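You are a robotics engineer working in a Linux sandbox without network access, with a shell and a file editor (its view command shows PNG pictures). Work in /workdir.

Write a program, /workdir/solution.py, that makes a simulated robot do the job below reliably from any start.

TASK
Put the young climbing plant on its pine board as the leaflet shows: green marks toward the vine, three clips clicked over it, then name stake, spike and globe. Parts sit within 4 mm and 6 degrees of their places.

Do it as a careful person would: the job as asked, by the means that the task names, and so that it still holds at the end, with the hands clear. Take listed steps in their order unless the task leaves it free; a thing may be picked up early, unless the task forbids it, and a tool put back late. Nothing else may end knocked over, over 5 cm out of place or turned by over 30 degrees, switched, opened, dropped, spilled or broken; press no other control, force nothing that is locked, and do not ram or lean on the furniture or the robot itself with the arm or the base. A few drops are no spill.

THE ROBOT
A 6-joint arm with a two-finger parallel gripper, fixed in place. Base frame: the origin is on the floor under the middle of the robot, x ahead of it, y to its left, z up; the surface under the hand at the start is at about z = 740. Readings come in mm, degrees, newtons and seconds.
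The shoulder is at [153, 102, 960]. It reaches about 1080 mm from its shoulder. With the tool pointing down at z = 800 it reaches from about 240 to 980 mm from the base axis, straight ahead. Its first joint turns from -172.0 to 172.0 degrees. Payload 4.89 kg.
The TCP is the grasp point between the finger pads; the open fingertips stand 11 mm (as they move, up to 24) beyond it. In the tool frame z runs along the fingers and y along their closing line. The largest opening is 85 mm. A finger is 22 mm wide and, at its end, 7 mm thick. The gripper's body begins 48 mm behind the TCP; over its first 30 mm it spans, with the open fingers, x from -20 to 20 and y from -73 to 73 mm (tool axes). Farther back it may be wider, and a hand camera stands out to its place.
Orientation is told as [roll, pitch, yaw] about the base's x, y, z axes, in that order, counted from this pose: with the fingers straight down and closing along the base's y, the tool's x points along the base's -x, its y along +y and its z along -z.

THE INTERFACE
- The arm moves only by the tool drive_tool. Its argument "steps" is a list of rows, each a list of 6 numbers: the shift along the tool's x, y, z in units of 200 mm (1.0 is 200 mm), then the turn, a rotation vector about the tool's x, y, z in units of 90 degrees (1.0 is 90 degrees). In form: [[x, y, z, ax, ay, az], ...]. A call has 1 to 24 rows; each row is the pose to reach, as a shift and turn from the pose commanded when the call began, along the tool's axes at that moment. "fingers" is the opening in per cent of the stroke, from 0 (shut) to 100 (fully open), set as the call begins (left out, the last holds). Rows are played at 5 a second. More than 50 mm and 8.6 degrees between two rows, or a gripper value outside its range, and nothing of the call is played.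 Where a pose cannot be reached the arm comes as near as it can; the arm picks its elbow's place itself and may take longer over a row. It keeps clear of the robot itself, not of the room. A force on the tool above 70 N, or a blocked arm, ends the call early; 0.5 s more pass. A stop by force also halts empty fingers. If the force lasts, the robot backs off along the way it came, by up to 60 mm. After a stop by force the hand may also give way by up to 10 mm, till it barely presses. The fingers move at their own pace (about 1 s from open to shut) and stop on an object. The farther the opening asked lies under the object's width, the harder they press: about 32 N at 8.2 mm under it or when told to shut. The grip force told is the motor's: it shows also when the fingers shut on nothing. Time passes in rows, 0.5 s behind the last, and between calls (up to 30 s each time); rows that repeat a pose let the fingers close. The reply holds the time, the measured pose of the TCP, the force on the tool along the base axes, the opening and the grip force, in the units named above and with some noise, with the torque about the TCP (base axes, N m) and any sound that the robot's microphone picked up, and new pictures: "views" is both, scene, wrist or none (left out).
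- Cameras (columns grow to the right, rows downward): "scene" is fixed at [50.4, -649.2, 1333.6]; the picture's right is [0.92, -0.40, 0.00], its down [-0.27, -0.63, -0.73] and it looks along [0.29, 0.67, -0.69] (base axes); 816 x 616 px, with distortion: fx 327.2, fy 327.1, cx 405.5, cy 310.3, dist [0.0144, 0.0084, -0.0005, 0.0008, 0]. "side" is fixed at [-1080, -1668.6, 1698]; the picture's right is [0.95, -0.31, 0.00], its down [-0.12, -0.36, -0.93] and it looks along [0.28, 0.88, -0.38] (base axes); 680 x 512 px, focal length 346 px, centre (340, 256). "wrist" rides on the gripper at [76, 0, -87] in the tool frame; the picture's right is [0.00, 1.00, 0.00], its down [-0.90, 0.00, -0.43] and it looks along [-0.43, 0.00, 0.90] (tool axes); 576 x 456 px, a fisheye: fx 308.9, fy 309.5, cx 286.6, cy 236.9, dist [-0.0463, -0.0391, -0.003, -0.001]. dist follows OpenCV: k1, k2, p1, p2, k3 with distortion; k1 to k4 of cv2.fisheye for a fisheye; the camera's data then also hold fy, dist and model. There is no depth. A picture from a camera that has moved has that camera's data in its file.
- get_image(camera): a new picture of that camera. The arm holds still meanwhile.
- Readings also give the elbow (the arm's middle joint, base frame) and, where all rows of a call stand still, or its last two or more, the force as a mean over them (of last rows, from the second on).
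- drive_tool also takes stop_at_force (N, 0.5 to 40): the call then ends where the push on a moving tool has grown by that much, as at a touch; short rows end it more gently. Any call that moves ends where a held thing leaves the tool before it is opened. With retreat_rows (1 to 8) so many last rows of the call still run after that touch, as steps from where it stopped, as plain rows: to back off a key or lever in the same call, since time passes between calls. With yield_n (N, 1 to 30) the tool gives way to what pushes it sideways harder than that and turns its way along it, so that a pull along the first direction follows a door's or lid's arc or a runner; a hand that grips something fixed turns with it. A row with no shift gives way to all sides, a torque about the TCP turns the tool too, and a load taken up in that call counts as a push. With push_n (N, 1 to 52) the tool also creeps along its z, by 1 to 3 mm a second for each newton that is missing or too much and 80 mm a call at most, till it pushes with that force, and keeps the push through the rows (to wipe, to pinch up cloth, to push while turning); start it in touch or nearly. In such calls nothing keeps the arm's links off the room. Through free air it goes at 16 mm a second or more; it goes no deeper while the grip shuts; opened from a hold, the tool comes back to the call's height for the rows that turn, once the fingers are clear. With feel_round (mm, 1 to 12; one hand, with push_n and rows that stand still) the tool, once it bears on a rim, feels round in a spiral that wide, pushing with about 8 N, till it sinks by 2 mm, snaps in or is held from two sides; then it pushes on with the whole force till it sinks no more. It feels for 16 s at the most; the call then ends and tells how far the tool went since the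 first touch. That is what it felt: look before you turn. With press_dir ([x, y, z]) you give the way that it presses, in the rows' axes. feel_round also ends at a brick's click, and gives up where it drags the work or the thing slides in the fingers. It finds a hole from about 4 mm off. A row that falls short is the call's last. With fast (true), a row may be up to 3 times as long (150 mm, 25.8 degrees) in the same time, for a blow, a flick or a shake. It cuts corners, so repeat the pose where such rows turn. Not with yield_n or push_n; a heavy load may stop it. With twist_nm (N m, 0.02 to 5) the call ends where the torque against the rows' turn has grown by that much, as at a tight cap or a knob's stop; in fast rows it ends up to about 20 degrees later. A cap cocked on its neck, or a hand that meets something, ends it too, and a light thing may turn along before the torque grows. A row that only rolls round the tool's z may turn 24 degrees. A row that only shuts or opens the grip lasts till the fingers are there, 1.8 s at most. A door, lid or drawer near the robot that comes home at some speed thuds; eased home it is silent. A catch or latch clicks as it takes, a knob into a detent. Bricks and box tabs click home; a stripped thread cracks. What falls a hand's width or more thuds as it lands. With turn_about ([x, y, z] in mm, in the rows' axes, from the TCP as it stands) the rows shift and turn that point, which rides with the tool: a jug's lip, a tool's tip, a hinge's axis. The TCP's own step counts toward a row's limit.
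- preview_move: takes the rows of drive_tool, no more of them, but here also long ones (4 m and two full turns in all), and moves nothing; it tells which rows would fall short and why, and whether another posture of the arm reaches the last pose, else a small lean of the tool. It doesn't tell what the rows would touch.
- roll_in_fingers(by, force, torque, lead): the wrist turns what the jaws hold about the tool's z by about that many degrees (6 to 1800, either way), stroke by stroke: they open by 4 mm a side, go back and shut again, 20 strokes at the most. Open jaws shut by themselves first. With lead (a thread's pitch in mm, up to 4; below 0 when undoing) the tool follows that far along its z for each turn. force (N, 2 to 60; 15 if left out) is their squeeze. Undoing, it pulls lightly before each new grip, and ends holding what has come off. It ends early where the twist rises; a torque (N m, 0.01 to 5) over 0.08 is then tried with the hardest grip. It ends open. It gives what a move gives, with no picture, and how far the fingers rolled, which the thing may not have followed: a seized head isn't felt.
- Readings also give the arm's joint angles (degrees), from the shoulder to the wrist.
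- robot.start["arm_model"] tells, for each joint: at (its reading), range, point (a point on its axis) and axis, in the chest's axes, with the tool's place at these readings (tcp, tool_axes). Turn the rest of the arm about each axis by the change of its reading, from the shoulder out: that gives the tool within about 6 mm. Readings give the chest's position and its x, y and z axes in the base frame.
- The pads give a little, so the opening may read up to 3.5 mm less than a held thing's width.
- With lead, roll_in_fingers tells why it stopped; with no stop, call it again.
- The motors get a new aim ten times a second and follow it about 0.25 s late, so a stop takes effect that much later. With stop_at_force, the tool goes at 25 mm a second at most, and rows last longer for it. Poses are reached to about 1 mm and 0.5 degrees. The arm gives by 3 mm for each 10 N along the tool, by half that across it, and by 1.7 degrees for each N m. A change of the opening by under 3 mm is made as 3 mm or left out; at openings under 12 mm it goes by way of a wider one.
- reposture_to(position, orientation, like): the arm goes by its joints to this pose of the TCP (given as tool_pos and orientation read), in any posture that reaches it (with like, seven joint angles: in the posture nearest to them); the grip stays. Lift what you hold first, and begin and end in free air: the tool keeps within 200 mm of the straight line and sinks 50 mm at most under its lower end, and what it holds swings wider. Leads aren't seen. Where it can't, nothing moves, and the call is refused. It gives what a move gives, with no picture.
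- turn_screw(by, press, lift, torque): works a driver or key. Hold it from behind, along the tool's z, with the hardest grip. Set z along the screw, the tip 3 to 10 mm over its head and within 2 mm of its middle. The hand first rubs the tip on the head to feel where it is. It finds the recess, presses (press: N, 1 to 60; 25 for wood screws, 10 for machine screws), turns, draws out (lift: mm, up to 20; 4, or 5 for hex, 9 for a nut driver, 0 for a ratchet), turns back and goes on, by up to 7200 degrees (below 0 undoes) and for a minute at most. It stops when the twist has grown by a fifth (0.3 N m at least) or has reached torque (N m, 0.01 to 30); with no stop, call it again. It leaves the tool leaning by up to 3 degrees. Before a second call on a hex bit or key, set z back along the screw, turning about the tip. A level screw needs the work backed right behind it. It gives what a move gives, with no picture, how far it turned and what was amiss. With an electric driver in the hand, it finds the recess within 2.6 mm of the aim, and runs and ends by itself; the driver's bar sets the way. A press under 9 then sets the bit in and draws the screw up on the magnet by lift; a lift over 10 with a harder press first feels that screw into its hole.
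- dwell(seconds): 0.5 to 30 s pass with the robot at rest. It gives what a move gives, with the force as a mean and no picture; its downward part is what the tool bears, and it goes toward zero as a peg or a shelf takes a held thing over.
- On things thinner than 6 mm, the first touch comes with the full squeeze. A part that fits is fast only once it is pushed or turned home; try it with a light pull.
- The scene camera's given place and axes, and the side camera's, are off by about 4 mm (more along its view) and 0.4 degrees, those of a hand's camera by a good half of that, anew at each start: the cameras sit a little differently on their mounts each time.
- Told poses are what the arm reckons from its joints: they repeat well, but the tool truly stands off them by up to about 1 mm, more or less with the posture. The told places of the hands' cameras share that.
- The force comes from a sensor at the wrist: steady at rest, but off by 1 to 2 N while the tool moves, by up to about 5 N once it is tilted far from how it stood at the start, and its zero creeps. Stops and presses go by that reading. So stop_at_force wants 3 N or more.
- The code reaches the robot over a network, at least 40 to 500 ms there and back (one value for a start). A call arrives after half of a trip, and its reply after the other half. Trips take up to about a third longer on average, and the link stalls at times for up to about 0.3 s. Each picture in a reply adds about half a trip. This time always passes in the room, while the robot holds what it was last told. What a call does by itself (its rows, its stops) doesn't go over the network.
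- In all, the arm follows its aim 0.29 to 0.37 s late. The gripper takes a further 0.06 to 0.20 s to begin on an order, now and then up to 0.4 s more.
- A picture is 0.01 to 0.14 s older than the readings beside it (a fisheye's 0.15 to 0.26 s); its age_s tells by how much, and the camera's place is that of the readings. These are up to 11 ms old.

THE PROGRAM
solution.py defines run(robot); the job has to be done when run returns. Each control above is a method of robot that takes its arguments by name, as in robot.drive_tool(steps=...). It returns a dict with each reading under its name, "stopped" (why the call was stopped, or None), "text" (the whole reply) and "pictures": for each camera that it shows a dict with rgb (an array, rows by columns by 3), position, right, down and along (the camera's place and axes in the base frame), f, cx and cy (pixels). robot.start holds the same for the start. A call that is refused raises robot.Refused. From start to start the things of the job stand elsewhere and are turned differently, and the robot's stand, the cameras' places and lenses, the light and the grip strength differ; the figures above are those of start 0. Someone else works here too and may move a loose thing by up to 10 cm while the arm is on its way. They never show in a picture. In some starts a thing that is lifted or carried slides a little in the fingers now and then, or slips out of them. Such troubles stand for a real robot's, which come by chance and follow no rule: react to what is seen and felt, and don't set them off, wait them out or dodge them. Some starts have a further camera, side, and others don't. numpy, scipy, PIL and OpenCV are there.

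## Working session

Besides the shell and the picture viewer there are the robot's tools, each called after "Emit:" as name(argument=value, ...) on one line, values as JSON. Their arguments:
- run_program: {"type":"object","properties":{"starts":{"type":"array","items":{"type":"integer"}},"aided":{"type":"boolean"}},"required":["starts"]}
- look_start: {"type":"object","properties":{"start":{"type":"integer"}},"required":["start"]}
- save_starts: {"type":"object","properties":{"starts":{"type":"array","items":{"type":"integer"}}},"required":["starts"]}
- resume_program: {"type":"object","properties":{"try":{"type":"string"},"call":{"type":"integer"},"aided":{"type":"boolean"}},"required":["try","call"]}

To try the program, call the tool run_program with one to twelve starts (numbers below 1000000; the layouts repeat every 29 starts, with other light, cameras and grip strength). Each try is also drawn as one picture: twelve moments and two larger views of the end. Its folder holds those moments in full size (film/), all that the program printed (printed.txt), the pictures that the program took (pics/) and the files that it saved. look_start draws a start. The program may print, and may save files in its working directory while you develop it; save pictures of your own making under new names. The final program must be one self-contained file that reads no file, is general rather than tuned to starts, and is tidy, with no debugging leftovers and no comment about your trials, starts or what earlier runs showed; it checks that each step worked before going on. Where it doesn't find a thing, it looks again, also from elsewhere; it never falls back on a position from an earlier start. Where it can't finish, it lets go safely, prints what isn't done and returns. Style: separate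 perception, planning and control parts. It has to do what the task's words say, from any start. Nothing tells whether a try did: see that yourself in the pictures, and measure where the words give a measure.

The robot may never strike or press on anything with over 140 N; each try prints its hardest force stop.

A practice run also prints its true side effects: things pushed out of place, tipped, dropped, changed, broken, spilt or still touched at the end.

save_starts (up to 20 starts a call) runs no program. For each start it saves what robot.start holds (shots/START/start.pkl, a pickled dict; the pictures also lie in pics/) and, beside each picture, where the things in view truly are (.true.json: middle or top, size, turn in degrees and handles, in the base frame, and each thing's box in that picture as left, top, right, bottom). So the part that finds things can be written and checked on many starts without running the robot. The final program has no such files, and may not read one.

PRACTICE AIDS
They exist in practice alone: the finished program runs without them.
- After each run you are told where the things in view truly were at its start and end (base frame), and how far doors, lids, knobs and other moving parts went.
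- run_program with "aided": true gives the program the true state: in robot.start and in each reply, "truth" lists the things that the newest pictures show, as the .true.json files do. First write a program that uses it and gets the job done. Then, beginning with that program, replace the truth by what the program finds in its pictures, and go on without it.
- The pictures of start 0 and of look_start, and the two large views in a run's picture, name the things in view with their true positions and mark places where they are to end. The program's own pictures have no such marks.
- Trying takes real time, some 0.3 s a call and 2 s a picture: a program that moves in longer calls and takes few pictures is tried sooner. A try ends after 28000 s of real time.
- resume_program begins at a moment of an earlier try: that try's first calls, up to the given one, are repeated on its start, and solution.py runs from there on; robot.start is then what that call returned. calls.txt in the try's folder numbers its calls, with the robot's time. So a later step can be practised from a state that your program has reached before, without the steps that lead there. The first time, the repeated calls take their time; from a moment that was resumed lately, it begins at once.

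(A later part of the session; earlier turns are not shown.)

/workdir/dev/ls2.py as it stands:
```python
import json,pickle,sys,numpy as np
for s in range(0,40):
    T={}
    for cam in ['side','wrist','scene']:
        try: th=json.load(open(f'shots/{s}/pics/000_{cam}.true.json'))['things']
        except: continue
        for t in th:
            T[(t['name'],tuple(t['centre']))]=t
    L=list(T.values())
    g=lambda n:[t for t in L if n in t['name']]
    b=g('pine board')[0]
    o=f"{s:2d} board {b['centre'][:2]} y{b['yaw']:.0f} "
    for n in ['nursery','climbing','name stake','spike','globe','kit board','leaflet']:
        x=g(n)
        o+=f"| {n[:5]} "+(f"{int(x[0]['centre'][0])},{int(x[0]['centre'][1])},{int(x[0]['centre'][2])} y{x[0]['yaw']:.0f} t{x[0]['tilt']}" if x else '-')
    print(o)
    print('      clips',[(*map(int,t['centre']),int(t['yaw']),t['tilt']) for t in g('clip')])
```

```bash
cd /workdir && cat dev/devlib.py dev/vt.py dev/fake.py dev/t10.py dev/t5.py dev/m.py
```

```text
import pickle, time
def snap(a,name,cam='wrist'):
    r=a.robot.get_image(camera=cam)
    d=dict(r['pictures'][cam]); d['tool_pos']=a.reply['tool_pos']; d['orientation']=a.reply['orientation']; d['truth']=r.get('truth'); d['grip']=a.reply['grip_width']
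    pickle.dump(d,open(f'{name}.pkl','wb')); return r
def show(a,tag=''):
    l=a.reply
    extra=[x for x in l['text'].split('\n') if x.split(':')[0] not in ('time_s','tool_pos','orientation','force','mean force','moment','grip_width','grasp_force','joint angles','elbow','chest position','chest axes',"joints allow a turn about the tool's z of") and not x.startswith('stopped')]
    print(tag,'t',l['time_s'],'p',l['tool_pos'],'o',l['orientation'],'F',a.force.round(1).tolist(),'w',l['grip_width'],l['grasp_force'],(l['stopped'] or '')[:50],extra)
def tr(a,*names,cam='scene'):
    r=a.robot.get_image(camera=cam); print('   truth',[(t['name'].split()[-1],t['centre'],t['yaw'],t['tilt']) for n in names for t in r['truth'] if n in t['name'] and not(n=='clip' and t['centre'][2]<800)]); return r
def boxpts(lo,hi,s):
    g=np.stack(np.meshgrid(*[np.linspace(a,b,max(2,int((b-a)/s)+2)) for a,b in zip(lo,hi)]),-1).reshape(-1,3); return g
CAM_P=np.array([76.,0,-87.]); CAM_A=unit([-0.43,0,0.903])
def look(target,dist,yaw,lean,roll=0):
    R=tool_axes(yaw,lean,roll); return Pose(np.array(target,float)-dist*(R@CAM_A)-R@CAM_P,R)
def travel(a,pl,goal,opening=None,**kw):
    w=a.opening if opening is None else max(opening,a.opening)
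    P=pl.path(a.aim,goal,w)
    if P is None: raise Trouble('no path')
    if opening is not None: kw['fingers']=opening/85*100
    ok=a.play(P+[goal],**kw)
    if not ok: show(a,'SHORT')
    return ok
def start0_world(pl):
    pl.floor=749
    T=pl.things
    T['pot']=Blob(boxpts((515,-346,760),(647,-214,865),22),14)
    T['plant']=Blob(boxpts((555,-150,760),(605,90,1078),22),14)
    T['board']=Blob(boxpts((425,-262,760),(437,130,768),15),12)
    T['stake']=Blob(boxpts((430,-645,760),(440,-610,835),15),14)
    T['globe']=Blob([(529,-553,821),(529,-553,780)],26)
    T['spike']=Blob([(668,-480,815),(668,-480,790),(668,-480,770)],20)
    T['holders']=Blob([(580,-460,768),(580,-540,768)],25)
    ff=heading(-14); ll=heading(76); up=unit(ff*193+Z*265)
    T['leaflet']=Blob([np.array([905.,-414,873])+ll*u+up*v for u in np.linspace(-210,210,15) for v in np.linspace(-165,165,12)],25)
    T['wall']=Blob(boxpts((1050,-1000,760),(1051,500,1800),80),60)
def settle(a,goal,n=2):
    for _ in range(n):
        err=goal.p-a.pose.p; rot=goal.R@a.pose.R.T
        if np.linalg.norm(err)<0.6 and a.pose.gap_to(goal)[1]<0.4: break
        a.line(Pose(a.aim.p+err,rot@a.aim.R),step=5,rest=1)
def truth(a,*names,cam='scene'):
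    r=tr(a,*names,cam=cam); return [[t for t in r['truth'] if n in t['name']] for n in names]
def grasp_at(point,depth,yaw,lean,roll=0):
    R=tool_axes(yaw,lean,roll); return Pose(np.array(point,float)-depth*R[:,2],R)
def back(P,d): return P.shifted(-d*P.R[:,2])
def world0(pl):
    start0_world(pl); T=pl.things
    T['pot']=BLOBS['pot'].placed(Pose.upright(581,-280,749)); T['plant']=BLOBS['plant'].placed(Pose.upright(571,-30.4,749,-1))
def tipgrasp(point,over,w,yaw,lean,roll=0): return grasp_at(point,Hand.tip_at(w)-over,yaw,lean,roll)
def true_poses(things):
    """name -> Pose (clips as clip0..), for things resting in their usual way"""
    out={}; k=0
    for t in things:
        n=t['name']; c=np.array(t['centre'],float); f=t['yaw']+90
        if 'nursery' in n: out['pot']=Pose.upright(c[0],c[1],749,f)
        elif 'pine' in n:
            if c[2]<800: out['board']=Pose(c,np.column_stack([-Z,heading(t['yaw']+180),heading(t['yaw']+90)]))@Pose((0,0,-200))
        elif 'climbing' in n: out['plant']=Pose.upright(*(c-9*heading(f))[:2],c[2]-169,f)
        elif 'name' in n: out['stake']=Pose.upright(c[0],c[1],c[2]-44,f)
        elif 'spike' in n: out['spike']=Pose.upright(c[0],c[1],c[2]-39) if t['tilt']<30 else Pose(c,rot_z(t['yaw'])@rot_y(82))@Pose((0,0,-39))
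        elif 'globe' in n: out['globe']=Pose.upright(c[0],c[1],c[2]-48)
        elif 'clip' in n: out[f'clip{k}']=Pose(c,rot_z(f)@rot_y(90-t['tilt'])); k+=1
    if 'board' in out:
        b=out['board']; y=bearing(b.R[:,2])-90; out['mat']=Pose.upright(*b((0,0,200))[:2],749,y)@Pose((109,-210,0))
    return out
import sys,glob,json,time; sys.path.insert(0,'/workdir/dev')
from lib import *
np.set_printoptions(precision=2,suppress=True,linewidth=170)
def loadv(f,lens):
    d=pickle.load(open(f,'rb'))
    tool=Pose(d['tool_pos'],Rotation.from_euler('xyz',d['orientation'],degrees=True).as_matrix()@TOOL_DOWN)
    v=View(d,lens,tool,d['grip']); v.truth=d.get('truth'); v.raw=d['rgb']; v.name=f.split('/')[-1]; return v
def start_truth(n): return true_poses(json.load(open(f'/workdir/shots/{n}/pics/000_scene.true.json'))['things'])
def setcast(lens,views,M):
    P=M(box_points((-140,-400,0),(140,400,0.01),20))[None]; t=[]
    for v in views:
        px=v.project(P); ok=v.read(v.open_area,px)>0.9; t.append(np.log(v.read(v.rgb,px)[ok]+14))
    t=np.vstack(t); lens.cast=np.median(t-t.mean(1,keepdims=True),axis=0)
def draw(v,shape,pose,screens=(),size=300,pad=15):
    m=Matches(v,shape,pose,list(screens),2)
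    if not m.count: return np.zeros((size,size,3),np.uint8)
    lo,hi=m.pixels.min(0),m.pixels.max(0); c=(lo+hi)/2; s=size/(max(hi-lo)+2*pad)
    A=np.array([[s,0,size/2-s*c[0]],[0,s,size/2-s*c[1]]]); im=cv2.warpAffine(np.ascontiguousarray(v.raw[:,:,::-1]),A,(size,size),flags=cv2.INTER_CUBIC)
    ok=((np.abs(m.offsets)<1.2)*m.merits).max(1)>0.15
    for p,o,cr in zip(m.pixels,ok,m.creases): cv2.circle(im,tuple(np.round((p@A[:,:2].T+A[:,2])*16).astype(int)),16,((0,255,255) if cr else (255,255,0)) if o else (0,0,255),-1,cv2.LINE_AA,4)
    cv2.putText(im,f'{v.name[:-4]} {m.share():.2f}',(2,12),0,0.42,(255,0,255),1); return im
def sheet(ims,cols,out='/workdir/v/a.png'):
    while len(ims)%cols: ims.append(np.zeros_like(ims[0]))
    cv2.imwrite(out,np.vstack([np.hstack(ims[i:i+cols]) for i in range(0,len(ims),cols)]))
def delta(A,B): D=A.inverse()@B; return np.r_[D.p,vec_of(D.R)]
def resid(views,shape,pose,screens=()):
    R={}
    for v in views:
        m=Matches(v,shape,pose,list(screens),3)
        if not m.count: continue
        g,t=m.pull(np.zeros(m.count),1.0); sc=np.linalg.norm(pose(m.points)-v.pose.p,axis=1)/309
        for k in set(m.materials):
            r=(m.materials==k)&(t>0.5)&~m.creases; R.setdefault(k,[]).extend((g*sc)[r])
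    return {str(k):(round(float(np.median(v)),2),round(float(np.std(v)),2)) for k,v in R.items() if len(v)}
def run_lens(n):
    x,c=pickle.load(open('/workdir/dev/mounts.pkl','rb'))[n]; l=Lens(); l.mount=Pose(x[:3],rot_vec(x[3:])); l.cast=c; return l
# kinematic dry run: python3 dev/fake.py START
import sys,pickle,os; sys.path.insert(0,'/workdir')
import numpy as np, solution as S
from scipy.spatial.transform import Rotation
class Fake:
    class Refused(Exception): pass
    def __init__(s,n):
        s.start=pickle.load(open(f'/workdir/shots/{n}/start.pkl','rb')); s.r=dict(s.start); import json; s.r['truth']=s.start['truth']=json.load(open(f'/workdir/shots/{n}/pics/000_scene.true.json'))['things']; s.r['pictures']={'wrist':{},'scene':{}}
        s.P=S.Pose(s.r['tool_pos'],Rotation.from_euler('xyz',s.r['orientation'],degrees=True).as_matrix()@S.TOOL_DOWN); s.K=S.Kinematics(s.start)
    def drive_tool(s,steps,fingers=None,**k):
        last=s.P
        for r in steps:
            P=s.P.nudged(np.array(r)*([200]*3+[90]*3)); g=last.gap_to(P); assert g[0]<=50 and g[1]<=8.6,g; last=P
            if s.K.joints(P) is None: print('OUT OF REACH',P.p)
        s.P=P; s.r=dict(s.r,tool_pos=P.p.round(1).tolist(),orientation=Rotation.from_matrix(P.R@S.TOOL_DOWN).as_euler('xyz',degrees=True).round(1).tolist(),text='',time_s=round(s.r['time_s']+0.2*len(steps)+0.8,1))
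        if fingers is not None: s.r['grip_width']=max(fingers*.85,6)
        return s.r
    def get_image(s,camera): return s.r
os.makedirs('/tmp/fake',exist_ok=True); f=Fake(int(sys.argv[1])); os.chdir('/tmp/fake'); S.run(f); print('end',f.r['time_s'])
from vt import *
name=sys.argv[1]; ims=[]
for D in sorted(glob.glob('runs/029_*')):
    n=int(D.split('start')[1]); W=start_truth(n); lens=run_lens(n); W.pop('mat')
    S=[loadv(f,lens) for f in sorted(glob.glob(D+'/s?.pkl'))]
    for k,P in W.items():
        if not k.startswith(name): continue
        V=[loadv(f,lens) for f in glob.glob(D+f'/{k}.pkl')]+S; sh=SHAPES[name]
        scr=[(SHAPES[j.rstrip('012')],Q) for j,Q in W.items() if j!=k]
        t=time.time(); s=fit_shape(sh,V,P,(5,5,3,4,4,5),scr,slack=3)
        print(n,k,delta(P,s.pose),s.shares,s.counts,round(time.time()-t,2),resid(V[:1],sh,s.pose,scr))
        if len(ims)<12: ims.append(draw(V[0],sh,s.pose,scr))
sheet(ims,6,sys.argv[2])
from vt import *
ims=[]
for D in sorted(glob.glob('runs/029_*')):
    n=int(D.split('start')[1]); W=start_truth(n); lens=Lens()
    setcast(lens,[loadv(f,lens) for f in sorted(glob.glob(D+'/s?.pkl'))],W['mat'])
    V=[loadv(f,lens) for f in sorted(glob.glob(D+'/pot?.pkl'))]
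    t=time.time(); s=fit_shape(SHAPES['pot'],V,W['pot'],(5,5,3,0.01,0.01,5),slack=4,calibrate=True)
    print(n,delta(W['pot'],s.pose),s.shares,delta(run_lens(n).mount,lens.mount),round(time.time()-t,2),resid(V,SHAPES['pot'],s.pose))
    if n in(13,17): ims+=[draw(v,SHAPES['pot'],s.pose,size=380) for v in V]
sheet(ims,5)
import sys,pickle,cv2,numpy as np
# m.py out cols scale files...
out,cols,sc=sys.argv[1],int(sys.argv[2]),float(sys.argv[3])
ims=[]
for f in sys.argv[4:]:
    crop=None
    if '@' in f: f,c=f.split('@'); crop=list(map(int,c.split(',')))
    im=pickle.load(open(f,'rb'))['rgb'][:,:,::-1] if f.endswith('pkl') else cv2.imread(f)
    if crop: im=im[crop[1]:crop[3],crop[0]:crop[2]]
    im=cv2.resize(np.ascontiguousarray(im),None,fx=sc,fy=sc,interpolation=cv2.INTER_CUBIC if sc>1 else cv2.INTER_AREA)
    cv2.putText(im,f.split('/')[-1][:24],(4,14),0,0.45,(255,255,0),1)
    ims.append(im)
h=max(i.shape[0] for i in ims); w=max(i.shape[1] for i in ims)
ims=[cv2.copyMakeBorder(i,0,h-i.shape[0],0,w-i.shape[1],0) for i in ims]
while len(ims)%cols: ims.append(np.zeros_like(ims[0]))
cv2.imwrite(out,np.vstack([np.hstack(ims[i:i+cols]) for i in range(0,len(ims),cols)]))
```

```bash
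cd /workdir && cat dev/e13.py dev/e17.py dev/e18.py dev/e19.py dev/e20.py dev/e21.py
```

```text
def run(robot):
    a=Arm(robot); pl=Planner(Kinematics(robot.start)); world0(pl); T=pl.things
    pot=Pose.upright(581,-280,749,-1)
    def rim(t): return Pose.upright(581,-280,749,t)@Pose((75,0,136),tool_axes(-90,0))
    b0=-150
    print([ (t,round(pl.room(rim(t),28,ignore=('pot',)))) for t in range(-180,180,20) if pl.kin.joints(rim(t)) is not None])
    def rim(t): return Pose.upright(581,-280,749,t)@Pose((75,0,136),tool_axes(90,0))
    print([ (t,round(pl.room(rim(t),28,ignore=('pot',)))) for t in range(-180,180,20) if pl.kin.joints(rim(t)) is not None])
    travel(a,pl,rim(b0).shifted(Z*50),28); a.line(rim(b0),step=15,rest=1); a.grip(0,6); show(a)
    a.play([rim(b0+t) for t in np.linspace(4,65,17)]); show(a); a.grip(28); a.line(a.aim.shifted(Z*60))
    t=truth(a,'nursery')[0][0]; pot=Pose.upright(*t['centre'][:2],749,t['yaw']+90); T['pot']=BLOBS['pot'].placed(pot)
    for k,(yaw,lean) in enumerate([(0,-20),(60,0),(-60,0)]):
        travel(a,pl,look(pot((0,0,108)),210,yaw,lean),85); a.play([a.aim]); snap(a,f'pot{k}')
    # board
    B=Pose((431,-66,767),np.column_stack([-Z,heading(179),heading(89)]))@Pose((0,0,-200)); assert np.linalg.det(B.R)>0
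    g=grasp_at((0,0,170),14,0,45)
    travel(a,pl,back(B@g,70),50); snap(a,'b0'); a.line(B@g,step=15,rest=1); a.grip(0,6); show(a); snap(a,'b1')
    a.line(a.aim.shifted(Z*70),step=15); del T['board']; pl.load=BLOBS['board'].placed(g.inverse())
    S=pot@BOARD_IN_POT; travel(a,pl,(S@g).shifted(Z*110)); a.line((S@g).shifted(Z*90),rest=1); settle(a,a.aim); snap(a,'b2'); tr(a,'pine')
    a.line(a.aim.shifted(-Z*95),step=4,stop_at_force=6); show(a); tr(a,'pine','nursery')
    a.grip(50); a.line(back(a.aim,70)); snap(a,'b3'); pl.load=None; T['board']=BLOBS['board'].placed(S); tr(a,'pine','nursery')
    # plant
    P=Pose.upright(571,-30.4,749,-1); g=grasp_at((22,0,66.5),19,0,45)
    travel(a,pl,(P@g).shifted(P.R@(-60,0,40)),24); snap(a,'p0'); a.line(P@g,step=10,rest=1); a.grip(1,6); show(a); snap(a,'p1')
    a.line(a.aim.shifted(Z*50),step=10); del T['plant']; pl.load=BLOBS['plant'].placed(g.inverse())
    S=pot@PLANT_IN_POT; travel(a,pl,(S@g).shifted(S.R@(-50,0,85))); a.line((S@g).shifted(S.R@(-2,0,60)),step=15,rest=1); snap(a,'p2'); tr(a,'climb')
    a.line((S@g).shifted(S.R@(-1,0,15)),step=4,stop_at_force=5); show(a); a.line((S@g).shifted(-Z*3),step=4,stop_at_force=4); show(a); tr(a,'climb','nursery')
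    a.grip(20); a.line(back(a.aim,60),step=15); snap(a,'p3'); tr(a,'climb','nursery','pine')
PINCH=[((30.2,7.2,6.3),(-124,56.5,-33.5),52.2),((29.3,7.8,0.8),(-116,91,22),53.4),((30.2,2.9,3.2),(-127.5,73,-26),53.8)]
def slant(x,y,yaw): return Pose((x,y,0),rot_z(yaw))@Pose((-21,13.3,0))
def board_pose(a):
    t=truth(a,'pine')[0][0]; pot=POT; tip=pot((30,0,30)); z=unit(np.array(t['centre'])-tip); y=unit(np.cross(z,pot.R[:,0])); return Pose(tip,np.column_stack([np.cross(y,z),y,z]))
POT=Pose.upright(581.8,-281.2,749,63)
def fit_clip(a,pl,k,C,name):
    T=pl.things; g=grasp_at((-13,0,2.5),23.5,0,45)
    travel(a,pl,back(C@g,60),26); snap(a,f'c{k}0'); a.line(back(C@g,12)); settle(a,a.aim); a.line(C@g,step=6,rest=1); a.grip(0,6); show(a,'grasp')
    a.line(a.aim.shifted(Z*50),step=15); T.pop(name,None); pl.load=BLOBS['clip'].placed(g.inverse())
    N=board_pose(a)@Pose((0,0,NOTCHES[k]))
    travel(a,pl,N@slant(-45,-13.3,0)@g); a.line(N@slant(-20,-13.3,0)@g,rest=1); settle(a,a.aim); snap(a,f'c{k}1')
    for p in ((-12,-15.5,12),(-3.2,-15.5,12),(-3.2,-11.5,12),(-3.2,-11.5,6),(-3.2,-11.8,0),(0,-13.3,0),(6.7,-13.3,0),(9,-13.3,0),(11,-13.3,0)):
        a.line(N@slant(*p)@g,step=4,rest=2); show(a,str(p))
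    snap(a,f'c{k}2'); tr(a,'clip','pine','nursery')
    a.grip(26); a.line(a.aim.shifted(N.R@(-45,0,0)),step=12); pl.load=None; snap(a,f'c{k}3'); tr(a,'clip','pine','nursery','climb')
def pinch(a,pl,k,POT):
    cl=[t for t in truth(a,'clip')[0] if abs(t['centre'][2]-779-NOTCHES[k])<10][0]
    E=Pose.upright(*cl['centre'],cl['yaw']+90)@Pose((-21,0,0)); off,ax,w=PINCH[k]; G=E@Pose(off,tool_axes(*ax))
    print('room',pl.room(G,w+10,ignore=('board',)),pl.room(back(G,90 if k!=1 else 55),w+10),pl.kin.joints(G))
    travel(a,pl,back(G,90 if k!=1 else 55),w+10); snap(a,f'c{k}4'); a.line(back(G,35),step=15,rest=1); settle(a,a.aim); snap(a,f'c{k}5'); a.line(G,step=6,rest=2); show(a); snap(a,f'c{k}6'); tr(a,'clip','pine','nursery','climb')
    n=len(a.sounds)
    for c in (w-3.5,w-7,w-10.5,w-14):
        a.grip(c,6); show(a,f'cmd {c}')
        if len(a.sounds)>n: break
    a.grip(w-16); show(a,'more'); snap(a,f'c{k}7'); tr(a,'clip','pine','nursery','climb'); a.grip(w+10); a.line(back(G,90 if k!=1 else 55),step=12); tr(a,'clip','pine','nursery','climb')
def setup(robot):
    a=Arm(robot); pl=Planner(Kinematics(robot.start)); world0(pl); T=pl.things
    T['pot']=BLOBS['pot'].placed(POT); T['board']=BLOBS['board'].placed(POT@BOARD_IN_POT); T['plant']=BLOBS['plant'].placed(POT@PLANT_IN_POT)
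    return a,pl
def run(robot):
    a,pl=setup(robot); T=pl.things
    C=Pose((366,-449,754.3),rot_z(-2)@rot_y(-22)); g=grasp_at((-14,0,1.5),23.5,0,23); pl.floor=740
    travel(a,pl,back(C@g,60),26); snap(a,'t0'); a.line(C@g,step=8,rest=1); a.grip(0,6); show(a); a.line(a.aim.shifted(Z*50),step=15)
    C=Pose.upright(470,-420,756,40); a.line((C@g).shifted(Z*50)); a.line((C@g).shifted(Z*1.5),step=10,rest=1); a.grip(26); a.line(a.aim.shifted(Z*50)); pl.floor=749
    t=[t for t in truth(a,'clip')[0] if t['centre'][2]<800][0]; print(t)
    fit_clip(a,pl,2,Pose.upright(*t['centre'],t['yaw']+90),'c'); pinch(a,pl,2,POT)
POT=Pose.upright(581.8,-281.2,749,63)
def setup(robot):
    a=Arm(robot); pl=Planner(Kinematics(robot.start)); world0(pl); T=pl.things
    T['pot']=BLOBS['pot'].placed(POT); T['board']=BLOBS['board'].placed(POT@BOARD_IN_POT); T['plant']=BLOBS['plant'].placed(POT@PLANT_IN_POT)
    for k,n in enumerate(NOTCHES): T[f'clip{k}']=BLOBS['clip'].placed(POT@BOARD_IN_POT@Pose((CLIP_HOME,0,n)))
    T['globe']=BLOBS['globe'].placed(Pose((529,-553,749))); T['spike']=BLOBS['spike'].placed(Pose((668,-480,749)))
    return a,pl
def run(robot):
    a,pl=setup(robot); T=pl.things
    S=Pose.upright(435,-627,753,-1); g=tipgrasp((0,0,77),11,46,0,45)
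    travel(a,pl,back(S@g,70),62); a.play([a.aim]); snap(a,'s0'); a.line(back(S@g,20),rest=1); snap(a,'s1'); a.line(S@g,step=8,rest=1); 
    for c in (48,44,41): a.grip(c,5); show(a,f'cmd {c}')
    snap(a,'s2'); tr(a,'name')
    a.line(a.aim.shifted(Z*60),step=10); show(a); tr(a,'name'); del T['stake']; pl.load=BLOBS['stake'].placed(g.inverse())
    D=POT@Pose((-30,47,108.5))
    travel(a,pl,(D@g).shifted(D.R@(-35,0,28))); a.line((D@g).shifted(Z*25),rest=1); a.line((D@g).shifted(Z*6),rest=1); settle(a,a.aim); snap(a,'s3'); tr(a,'name')
    a.line((D@g).shifted(-Z*52),step=4,stop_at_force=4); show(a); snap(a,'s4'); tr(a,'name','nursery')
    a.grip(54); tr(a,'name'); a.line(back(a.aim,60),step=15); snap(a,'s5'); tr(a,'name','nursery','climb'); pl.load=None
POT=Pose.upright(581.8,-281.2,749,63)
def setup(robot):
    a=Arm(robot); pl=Planner(Kinematics(robot.start)); world0(pl); T=pl.things
    T['pot']=BLOBS['pot'].placed(POT); T['board']=BLOBS['board'].placed(POT@BOARD_IN_POT); T['plant']=BLOBS['plant'].placed(POT@PLANT_IN_POT)
    for k,n in enumerate(NOTCHES): T[f'clip{k}']=BLOBS['clip'].placed(POT@BOARD_IN_POT@Pose((CLIP_HOME,0,n)))
    T['globe']=BLOBS['globe'].placed(Pose((529,-553,749))); T['spike']=BLOBS['spike'].placed(Pose((668,-480,749)))
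    return a,pl
def run(robot):
    a,pl=setup(robot); T=pl.things; T['stake']=BLOBS['stake'].placed(POT@Pose((-30,47,75)))
    S=Pose.upright(668.5,-480,749,10); g=tipgrasp((0,0,72),9,30,0,45)
    travel(a,pl,back(S@g,70),48); a.play([a.aim]); snap(a,'k0'); a.line(back(S@g,20),rest=1); settle(a,a.aim); snap(a,'k1'); a.line(S@g,step=8,rest=1)
    for c in (33,29,25): a.grip(c,5); show(a,f'cmd {c}')
    snap(a,'k2'); tr(a,'spike')
    a.line(a.aim.shifted(Z*50),step=10); show(a); tr(a,'spike'); del T['spike']; pl.load=BLOBS['spike'].placed(g.inverse())
    D=POT@Pose((-29,-47,108.5),rot_z(-20))
    travel(a,pl,(D@g).shifted(D.R@(-35,0,28))); a.line((D@g).shifted(Z*25),rest=1); a.line((D@g).shifted(Z*6),rest=1); settle(a,a.aim); snap(a,'k3'); tr(a,'spike')
    a.line((D@g).shifted(-Z*46),step=4,stop_at_force=4); show(a); snap(a,'k4'); tr(a,'spike','nursery')
    a.grip(38); show(a); tr(a,'spike'); a.line(back(a.aim,60),step=15); snap(a,'k5'); tr(a,'spike','nursery','climb','name'); pl.load=None
    T['spike']=BLOBS['spike'].placed(D.shifted(-Z*54))
    S=Pose.upright(529.5,-553,749,-20); g=tipgrasp((0,0,72),10,48,0,70)
    travel(a,pl,back(S@g,70),66); a.play([a.aim]); snap(a,'g0'); a.line(back(S@g,30),rest=1); settle(a,a.aim); snap(a,'g1'); a.line(S@g,step=8,rest=1)
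    for c in (51,47,44): a.grip(c,5); show(a,f'cmd {c}')
    snap(a,'g2'); tr(a,'globe')
    a.line(a.aim.shifted(Z*50),step=10); show(a); tr(a,'globe'); del T['globe']; pl.load=BLOBS['globe'].placed(g.inverse())
    travel(a,pl,(D@g).shifted(D.R@(-45,0,35))); a.play([a.aim]); snap(a,'g3'); tr(a,'globe','spike')
POT=Pose.upright(581.8,-281.2,749,63)
def setup(robot):
    a=Arm(robot); pl=Planner(Kinematics(robot.start)); world0(pl); T=pl.things
    T['pot']=BLOBS['pot'].placed(POT); T['board']=BLOBS['board'].placed(POT@BOARD_IN_POT); T['plant']=BLOBS['plant'].placed(POT@PLANT_IN_POT)
    for k,n in enumerate(NOTCHES): T[f'clip{k}']=BLOBS['clip'].placed(POT@BOARD_IN_POT@Pose((CLIP_HOME,0,n)))
    T['globe']=BLOBS['globe'].placed(Pose((529,-553,749))); T['spike']=BLOBS['spike'].placed(Pose((668,-480,749)))
    return a,pl
def run(robot):
    a,pl=setup(robot); T=pl.things; g=tipgrasp((0,0,72),10,48,0,70)
    D=Pose.upright(611,-327,882,43)
    def at(z,tilt,x=0): return D@Pose((x,0,z),rot_y(-tilt))@g
    a.line(at(8,12,-25)); a.line(at(5,12),step=10,rest=1); settle(a,a.aim); snap(a,'g4'); tr(a,'globe','climb')
    a.line(at(-8,10,1),step=4,stop_at_force=4); show(a); tr(a,'globe','climb')
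    a.line(at(-14,0),step=4,stop_at_force=4); show(a); snap(a,'g5'); tr(a,'globe','climb')
    a.line(at(-50,0),step=4,stop_at_force=4); show(a); snap(a,'g6'); tr(a,'globe','climb','spike')
    a.grip(56); tr(a,'globe','spike'); a.line(back(a.aim,60),step=15); snap(a,'g7'); tr(a,'globe','spike','climb','name','pine','clip')
    a.line(back(a.aim,100)); snap(a,'g8')
def run(robot):
    a=Arm(robot); pl=Planner(Kinematics(robot.start)); T=pl.things
    W=true_poses(robot.start['truth']); print(list(W))
    a.line(Pose((*a.aim.p[:2],1200),a.aim.R),rest=1)
    b=bearing(a.aim.p); pl.floor=1110
    b=float(np.clip(b,-40,60)); travel(a,pl,Pose(500*heading(b)+Z*1260,tool_axes(b,0)),85); snap(a,'o0'); pl.floor=749
    r=robot.get_image(camera='scene'); W={**true_poses(r['truth']),**W}
    M=pl.mat=W.pop('mat')
    for n,P in W.items(): T[n]=BLOBS[n.rstrip('012')].placed(P)
    T['holders']=Blob(M([(45,-180,19),(45,-260,19),(-93,-350,10)]),25)
    def go(cands,name):
        for P in cands:
            if pl.room(P,85)>20:
                try: travel(a,pl,P,85)
                except Trouble: continue
                snap(a,name); return
        print('no view',name)
    for k,l in enumerate((300,100,-100,-300)):
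        go([Pose(M((f,l,0))+Z*h,tool_axes(M.yaw,lean))@Pose(-CAM_P) for f,h,lean in ((-70,480,0),(-120,470,8),(-200,470,18))],f's{k}')
    c=W['pot']((0,0,108)); b=bearing(c)
    for k,(yaw,lean) in enumerate([(0,-20),(70,10),(40,35),(-70,10),(-20,35)]):
        go([look(c,d,b+yaw*s,lean) for d in (210,250,290) for s in (1,0.7)],f'pot{k}')
    for n,P in W.items():
        if n in('pot','board'): continue
        c=P((0,0,0 if 'clip' in n else 50)); b=bearing(c)
        if n=='plant': go([look(c,d,P.yaw+y,lean) for d in (260,300) for y,lean in ((30,25),(-30,25),(0,25),(0,40))],n); continue
        go([look(c,d,b+y,lean) for d in (220,260,320) for lean in (-10,10,25) for y in (0,40,-40)],n)
    go([look(W['board']((0,0,190)),d,M.yaw,lean) for d in (260,320) for lean in (0,15,30)],'board')
```

View /workdir/start0/pics/000_scene.png

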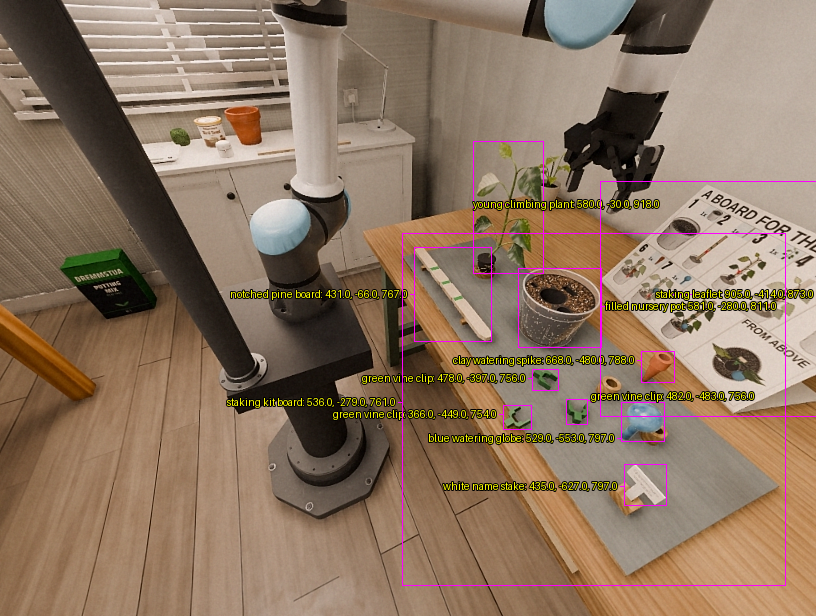

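```bash
cd /workdir && python3 dev/m.py v/a.png 5 0.62 runs/029_start13/{o0,s0,s1,s2,s3}.pkl runs/029_start14/{o0,s0,s1,s2,s3}.pkl runs/029_start17/{o0,s0,s1,s2,s3}.pkl 2>&1 | tail -1; ls runs/029_start*/ | tr '\n' ' ' | head -c 2500; python3 dev/ls2.py | head -40
```

```text
FileNotFoundError: [Errno 2] No such file or directory: 'runs/029_start13/s3.pkl'
runs/029_start13/: board.pkl calls.txt clip0.pkl clip1.pkl clip2.pkl film film.png globe.pkl o0.pkl pics plant.pkl pot0.pkl pot1.pkl pot2.pkl pot3.pkl pot4.pkl printed.txt s0.pkl s1.pkl s2.pkl solution.py spike.pkl stake.pkl  runs/029_start14/: board.pkl calls.txt clip0.pkl clip1.pkl clip2.pkl film film.png globe.pkl o0.pkl pics plant.pkl pot0.pkl pot1.pkl pot2.pkl pot3.pkl pot4.pkl printed.txt s0.pkl s1.pkl s2.pkl s3.pkl solution.py spike.pkl stake.pkl  runs/029_start17/: board.pkl calls.txt clip0.pkl clip1.pkl clip2.pkl film film.png globe.pkl o0.pkl pics plant.pkl pot0.pkl pot1.pkl pot2.pkl pot3.pkl pot4.pkl printed.txt s0.pkl s1.pkl s2.pkl s3.pkl solution.py spike.pkl stake.pkl  runs/029_start18/: board.pkl calls.txt clip0.pkl clip1.pkl clip2.pkl film film.png globe.pkl o0.pkl pics plant.pkl pot0.pkl pot1.pkl pot2.pkl pot3.pkl pot4.pkl printed.txt s0.pkl s1.pkl s2.pkl solution.py spike.pkl stake.pkl  runs/029_start21/: board.pkl calls.txt clip0.pkl clip1.pkl clip2.pkl film film.png globe.pkl o0.pkl pics plant.pkl pot1.pkl pot2.pkl pot3.pkl printed.txt s0.pkl s1.pkl s2.pkl solution.py spike.pkl stake.pkl  runs/029_start28/: board.pkl calls.txt clip0.pkl clip1.pkl clip2.pkl film film.png globe.pkl o0.pkl pics plant.pkl pot0.pkl pot1.pkl pot2.pkl pot3.pkl pot4.pkl printed.txt s0.pkl s1.pkl s2.pkl s3.pkl solution.py spike.pkl stake.pkl  runs/029_start5/: board.pkl calls.txt clip0.pkl clip1.pkl clip2.pkl film film.png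 globe.pkl o0.pkl pics plant.pkl pot0.pkl pot1.pkl pot2.pkl pot3.pkl printed.txt s0.pkl s1.pkl s2.pkl s3.pkl solution.py spike.pkl stake.pkl  runs/029_start9/: board.pkl calls.txt clip0.pkl clip1.pkl clip2.pkl film film.png globe.pkl o0.pkl pics plant.pkl pot0.pkl pot1.pkl pot2.pkl pot3.pkl pot4.pkl printed.txt s0.pkl s1.pkl s2.pkl s3.pkl solution.py spike.pkl stake.pkl  0 board [431.0, -66.0] y-1 | nurse 581,-280,811 y-91 t0| climb 580,-30,918 y-91 t0| name  435,-627,797 y-91 t3| spike 668,-480,788 y149 t0| globe 529,-553,797 y-31 t0| kit b 536,-279,761 y-91 t0| leafl 905,-414,873 y-104 t0
      clips [(478, -397, 756, -158, 90), (482, -483, 756, -44, 90), (366, -449, 754, -92, 112)]
 1 board [480.0, 125.0] y44 | nurse 784,34,811 y38 t0| climb 559,256,918 y-46 t0| name  883,-265,797 y-46 t3| spike 833,-85,788 y-22 t0| globe 978,-77,797 y-19 t0| kit b 705,50,761 y-46 t0| leafl -
      clips [(619, -83, 756, -108, 90), (889, -312, 756, 103, 90), (879, -123, 756, -48, 90)]
 2 board [433.0, 13.0] y45 | nurse 774,-78,811 y-164 t0| climb 510,146,918 y-45 t0| name  838,-373,797 y-45 t3| spike 585,-175,788 y84 t0| globe 896,-190,797 y61 t0| kit b 658,-59,761 y-45 t0| leafl -
      clips [(790, -277, 756, 67, 90), (814, -414, 756, 107, 90), (734, -355, 756, 28, 90)]
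 3 board [494.0, -23.0] y43 | nurse 750,-71,811 y-47 t0| climb 575,107,918 y-47 t0| name  889,-421,797 y-47 t3| spike 724,-247,788 y-77 t0| globe 1012,-259,797 y-60 t0| kit b -| leafl -
      clips [(834, -290, 756, 177, 90), (826, -434, 756, 152, 90), (857, -125, 756, 171, 90)]
 4 board [469.0, 30.0] y47 | nurse 750,17,811 y151 t0| climb 540,166,918 y-43 t0| name  893,-336,797 y-43 t3| spike 558,-117,788 y123 t0| globe 977,-239,797 y144 t0| kit b 698,-32,761 y-43 t0| leafl -
      clips [(954, -84, 756, -118, 90), (802, -313, 756, 47, 90), (847, -379, 756, 159, 90)]
 5 board [438.0, 14.0] y45 | nurse 697,-25,811 y-45 t0| climb 515,147,918 y-45 t0| name  847,-369,797 y-45 t3| spike 799,-98,788 y156 t0| globe 977,-310,797 y99 t0| kit b -| leafl -
      clips [(698, -287, 756, -72, 90), (532, 8, 756, -76, 90), (724, -360, 752, 45, 90)]
 6 board [489.0, 28.0] y45 | nurse 764,0,811 y-60 t0| climb 566,160,918 y-45 t0| name  896,-358,797 y-45 t3| spike 831,-245,788 y-160 t0| globe 991,-139,797 y-108 t0| kit b -| leafl -
      clips [(531, 92, 756, 109, 90), (786, -165, 756, 110, 90), (889, -62, 756, -165, 90)]
 7 board [578.0, 91.0] y0 | nurse 740,-162,811 y-19 t0| climb 727,130,918 y-90 t0| name  593,-470,797 y-90 t3| spike 579,-165,788 y159 t0| globe 688,-514,797 y46 t0| kit b 687,-120,761 y-90 t0| leafl -
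      clips [(599, -530, 756, 22, 90), (621, -386, 756, -77, 90), (579, -336, 756, -170, 90)]
 8 board [453.0, -15.0] y47 | nurse 743,-45,811 y160 t0| climb 526,120,918 y-43 t0| name  873,-387,797 y-43 t3| spike 794,-213,788 y-76 t0| globe 1008,-301,797 y-63 t0| kit b -| leafl -
      clips [(474, -91, 756, 98, 90), (800, -298, 756, 79, 90), (871, -120, 756, 96, 90)]
 9 board [581.0, 494.0] y0 | nurse 754,244,811 y166 t0| climb 729,535,918 y-90 t0| name  603,-66,797 y-90 t3| spike 537,235,788 y13 t0| globe 730,-80,797 y98 t0| kit b 693,284,761 y-90 t0| leafl -
      clips [(624, 425, 756, -48, 90), (534, 362, 756, 156, 90), (579, -136, 756, -165, 90)]
10 board [445.0, -4.0] y47 | nurse 704,-36,811 y-43 t0| climb 517,131,918 y-43 t0| name  864,-375,797 y-43 t3| spike 938,-128,788 y87 t0| globe 984,-197,797 y-164 t0| kit b 673,-68,761 y-43 t0| leafl -
      clips [(812, -226, 756, 56, 90), (786, -163, 756, -81, 90), (779, -399, 754, 106, 77)]
11 board [503.0, 8.0] y46 | nurse 798,-22,811 y10 t0| climb 578,142,918 y-44 t0| name  917,-370,797 y-44 t3| spike 915,-223,788 y64 t0| globe 954,-334,797 y133 t0| kit b 730,-60,761 y-44 t0| leafl -
      clips [(842, -376, 756, 63, 90), (699, -231, 756, -71, 90), (886, -298, 756, -25, 90)]
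12 board [420.0, 50.0] y0 | nurse 599,-198,811 y-55 t0| climb 568,90,918 y-90 t0| name  438,-510,797 y-90 t3| spike 436,-454,788 y-10 t0| globe 550,-545,797 y-175 t0| kit b -| leafl -
      clips [(674, -406, 756, -89, 90), (525, -381, 756, 20, 90), (447, -590, 753, 104, 86)]
13 board [510.0, -57.0] y44 | nurse 807,-131,811 y140 t0| climb 587,76,918 y-46 t0| name  914,-444,797 y-46 t3| spike 875,-405,788 y-24 t0| globe 1058,-270,797 y97 t0| kit b -| leafl -
      clips [(766, 4, 756, 77, 90), (852, -302, 756, 123, 90), (790, -305, 756, -72, 90)]
14 board [420.0, -50.0] y0 | nurse 575,-260,811 y-90 t0| climb 568,-10,918 y-90 t0| name  438,-610,797 y-90 t3| spike 450,-717,754 y-176 t89| globe 569,-598,797 y139 t0| kit b 530,-260,761 y-90 t0| leafl -
      clips [(478, -409, 756, -13, 90), (513, -499, 756, 96, 90), (396, -441, 756, 164, 90)]
15 board [403.0, 49.0] y45 | nurse 674,45,811 y-149 t0| climb 479,182,918 y-45 t0| name  812,-334,797 y-45 t3| spike 798,-78,788 y-110 t0| globe 847,-246,797 y-129 t0| kit b 629,-21,761 y-45 t0| leafl -
      clips [(753, -385, 754, 151, 75), (764, -229, 756, 124, 90), (877, -68, 756, 87, 90)]
16 board [330.0, 250.0] y47 | nurse 611,248,811 y168 t0| climb 401,386,918 y-43 t0| name  755,-116,797 y-43 t3| spike 659,37,788 y-104 t0| globe 836,-8,797 y152 t0| kit b 559,189,761 y-43 t0| leafl -
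      clips [(738, 34, 756, 60, 90), (544, 47, 756, -53, 90), (626, -64, 756, -61, 90)]
17 board [197.0, 533.0] y47 | nurse 456,501,811 y-43 t0| climb 270,668,918 y-43 t0| name  617,161,797 y-43 t3| spike 590,411,788 y123 t0| globe 723,190,797 y47 t0| kit b 425,468,761 y-43 t0| leafl -
      clips [(267, 539, 756, -121, 90), (308, 532, 756, 44, 90), (594, 76, 753, 138, 72)]
18 board [320.0, -350.0] y0 | nurse 510,-614,811 y9 t0| climb 468,-310,918 y-90 t0| name  338,-910,797 y-90 t3| spike 430,-761,788 y-34 t0| globe 534,-828,797 y-37 t0| kit b -| leafl -
      clips [(385, -438, 756, -89, 90), (278, -685, 756, 112, 90), (377, -708, 756, 142, 90)]
19 board [446.0, 9.0] y44 | nurse 774,-58,811 y-149 t0| climb 524,141,918 y-46 t0| name  851,-379,797 y-46 t3| spike 777,-235,788 y-34 t0| globe 966,-230,797 y145 t0| kit b -| leafl -
      clips [(837, -470, 754, -117, 94), (695, -205, 756, 21, 90), (617, -206, 756, 85, 90)]Exception ignored on flushing sys.stdout:
BrokenPipeError: [Errno 32] Broken pipe
```

View /workdir/v/a.png

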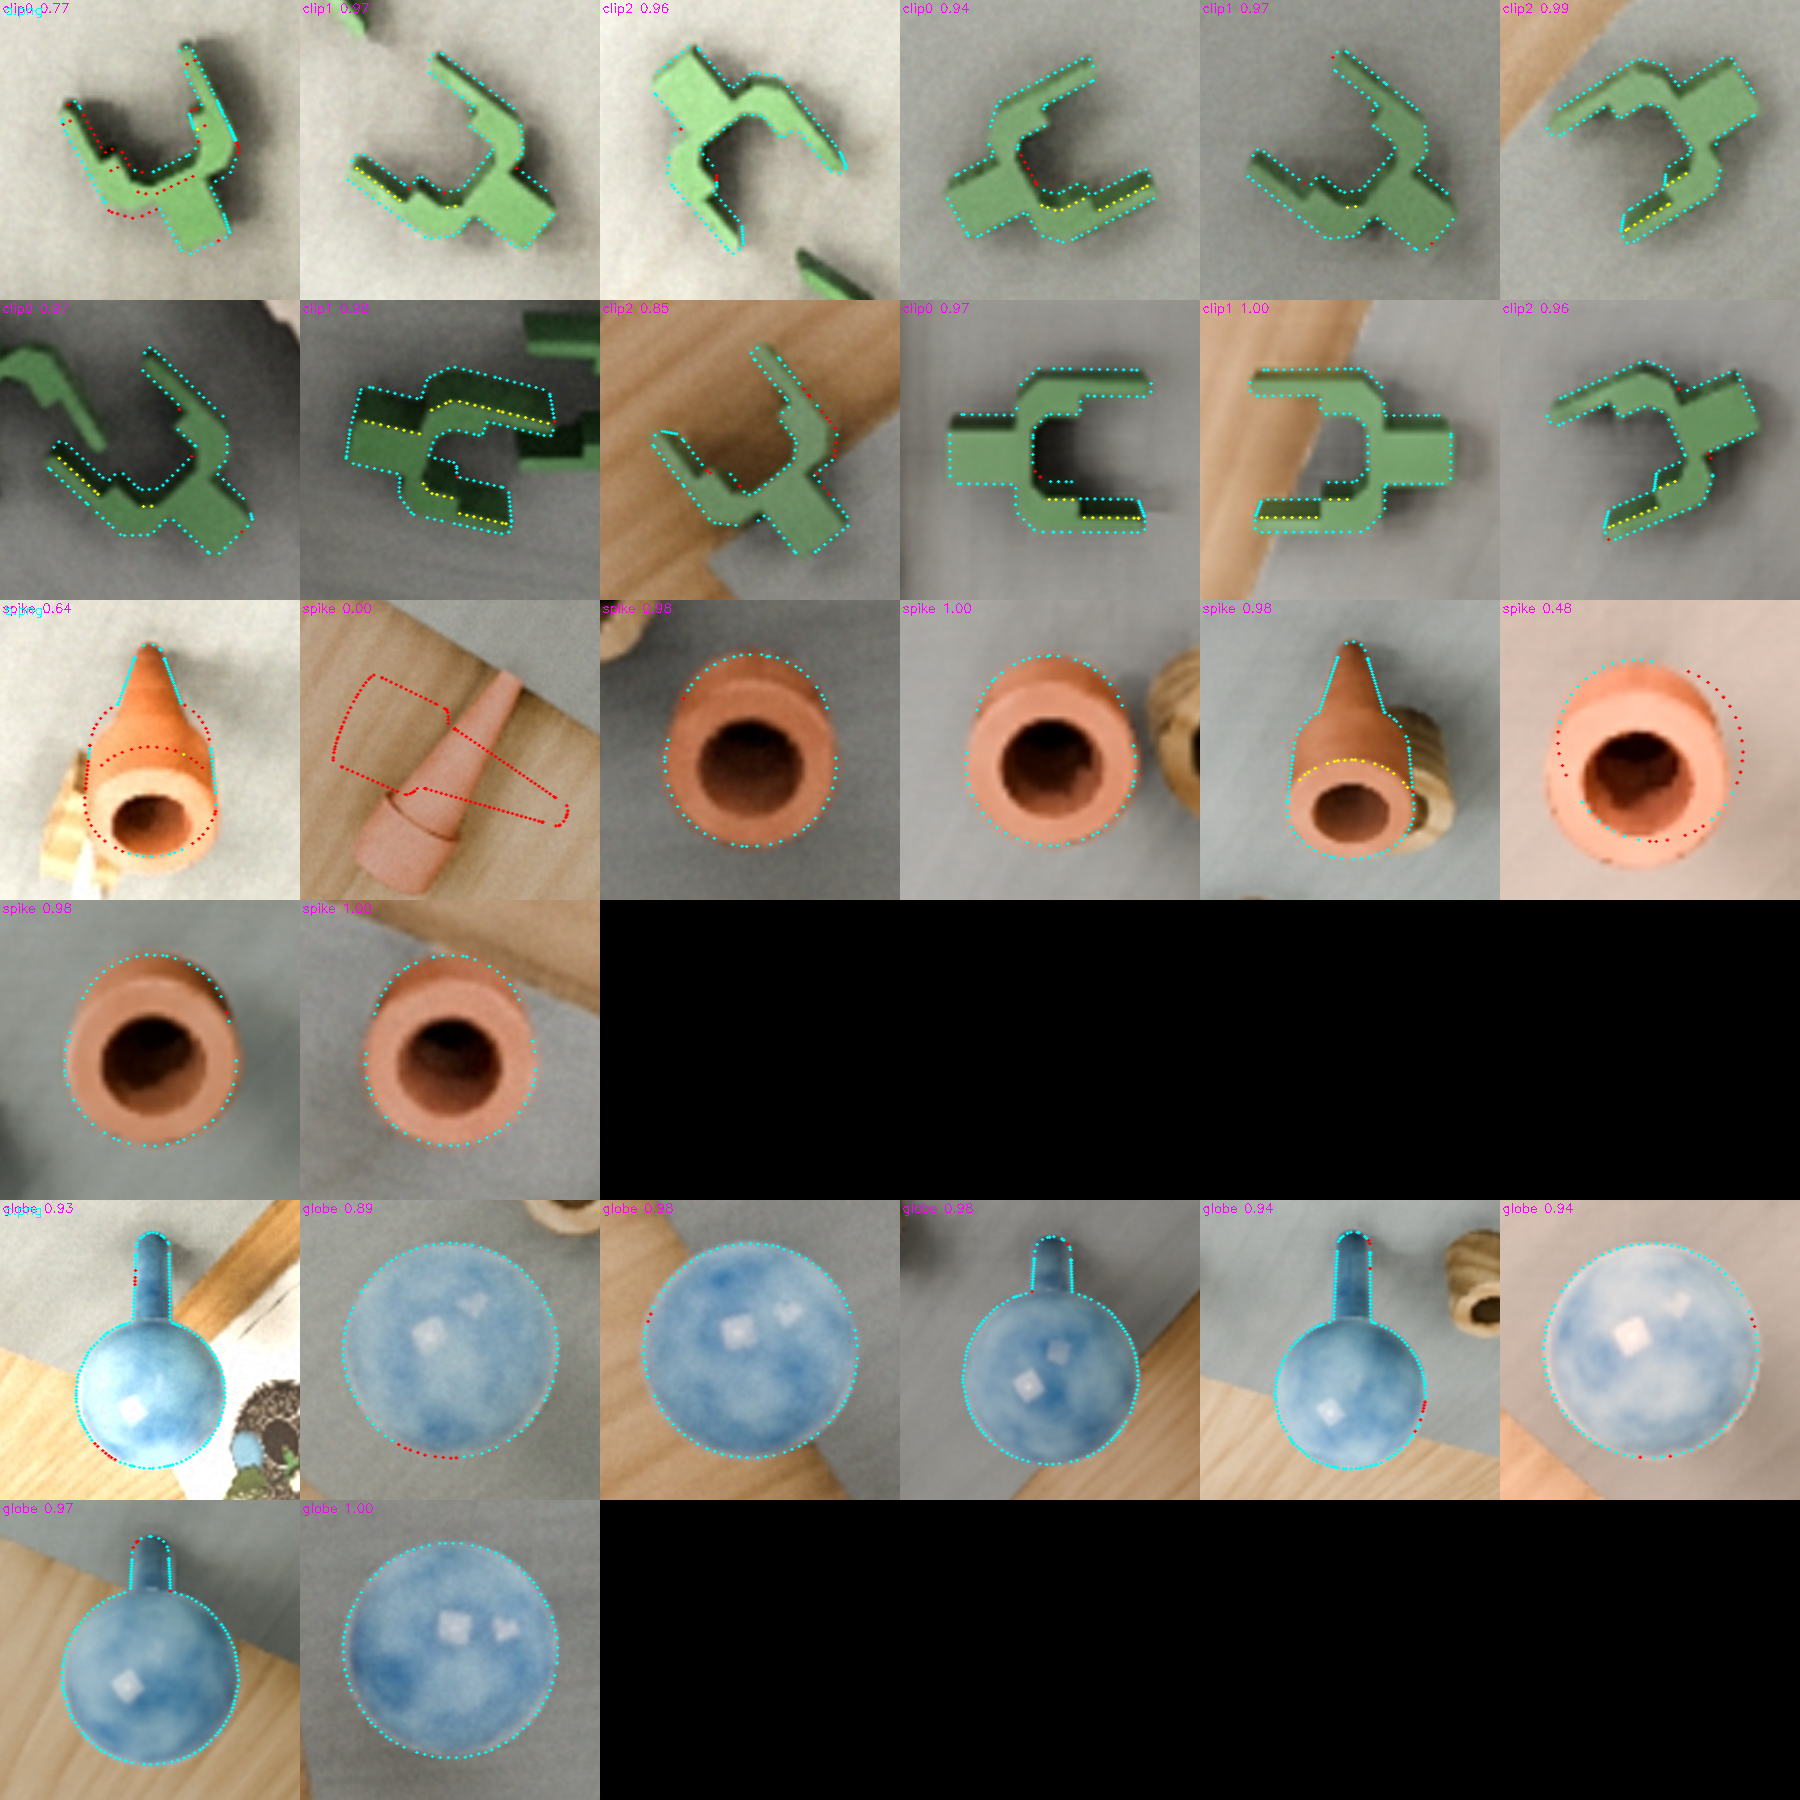

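```bash
cd /workdir && python3 dev/m.py v/a.png 4 0.8 runs/029_start13/{o0,s0,s1,s2}.pkl runs/029_start14/{o0,s0,s2,s3}.pkl runs/029_start28/{o0,s0,s2,s3}.pkl; python3 dev/ls2.py | tail -18
```

```text
31 board [433.0, 13.0] y45 | nurse 774,-78,811 y-164 t0| climb 510,146,918 y-45 t0| name  838,-373,797 y-45 t3| spike 585,-175,788 y84 t0| globe 896,-190,797 y61 t0| kit b 658,-59,761 y-45 t0| leafl -
      clips [(790, -277, 756, 67, 90), (814, -414, 756, 107, 90), (734, -355, 756, 28, 90)]
32 board [494.0, -23.0] y43 | nurse 750,-71,811 y-47 t0| climb 575,107,918 y-47 t0| name  889,-421,797 y-47 t3| spike 724,-247,788 y-77 t0| globe 1012,-259,797 y-60 t0| kit b -| leafl -
      clips [(834, -290, 756, 177, 90), (826, -434, 756, 152, 90), (857, -125, 756, 171, 90)]
33 board [469.0, 30.0] y47 | nurse 750,17,811 y151 t0| climb 540,166,918 y-43 t0| name  893,-336,797 y-43 t3| spike 558,-117,788 y123 t0| globe 977,-239,797 y144 t0| kit b 698,-32,761 y-43 t0| leafl -
      clips [(954, -84, 756, -118, 90), (802, -313, 756, 47, 90), (847, -379, 756, 159, 90)]
34 board [438.0, 14.0] y45 | nurse 697,-25,811 y-45 t0| climb 515,147,918 y-45 t0| name  847,-369,797 y-45 t3| spike 799,-98,788 y156 t0| globe 977,-310,797 y99 t0| kit b -| leafl -
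      clips [(698, -287, 756, -72, 90), (532, 8, 756, -76, 90), (724, -360, 752, 45, 90)]
35 board [489.0, 28.0] y45 | nurse 764,0,811 y-60 t0| climb 566,160,918 y-45 t0| name  896,-358,797 y-45 t3| spike 831,-245,788 y-160 t0| globe 991,-139,797 y-108 t0| kit b 715,-44,761 y-45 t0| leafl -
      clips [(531, 92, 756, 109, 90), (786, -165, 756, 110, 90), (889, -62, 756, -165, 90)]
36 board [578.0, 91.0] y0 | nurse 740,-162,811 y-19 t0| climb 727,130,918 y-90 t0| name  593,-470,797 y-90 t3| spike 579,-165,788 y159 t0| globe 688,-514,797 y46 t0| kit b -| leafl -
      clips [(599, -530, 756, 22, 90), (621, -386, 756, -77, 90), (579, -336, 756, -170, 90)]
37 board [453.0, -15.0] y47 | nurse 743,-45,811 y160 t0| climb 526,120,918 y-43 t0| name  873,-387,797 y-43 t3| spike 794,-213,788 y-76 t0| globe 1008,-301,797 y-63 t0| kit b 682,-79,761 y-43 t0| leafl -
      clips [(474, -91, 756, 98, 90), (800, -298, 756, 79, 90), (871, -120, 756, 96, 90)]
38 board [581.0, 494.0] y0 | nurse 754,244,811 y166 t0| climb 729,535,918 y-90 t0| name  603,-66,797 y-90 t3| spike 537,235,788 y13 t0| globe 730,-80,797 y98 t0| kit b -| leafl -
      clips [(624, 425, 756, -48, 90), (534, 362, 756, 156, 90), (579, -136, 756, -165, 90)]
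39 board [445.0, -4.0] y47 | nurse 704,-36,811 y-43 t0| climb 517,131,918 y-43 t0| name  864,-375,797 y-43 t3| spike 938,-128,788 y87 t0| globe 984,-197,797 y-164 t0| kit b 673,-68,761 y-43 t0| leafl -
      clips [(812, -226, 756, 56, 90), (786, -163, 756, -81, 90), (779, -399, 754, 106, 77)]
```

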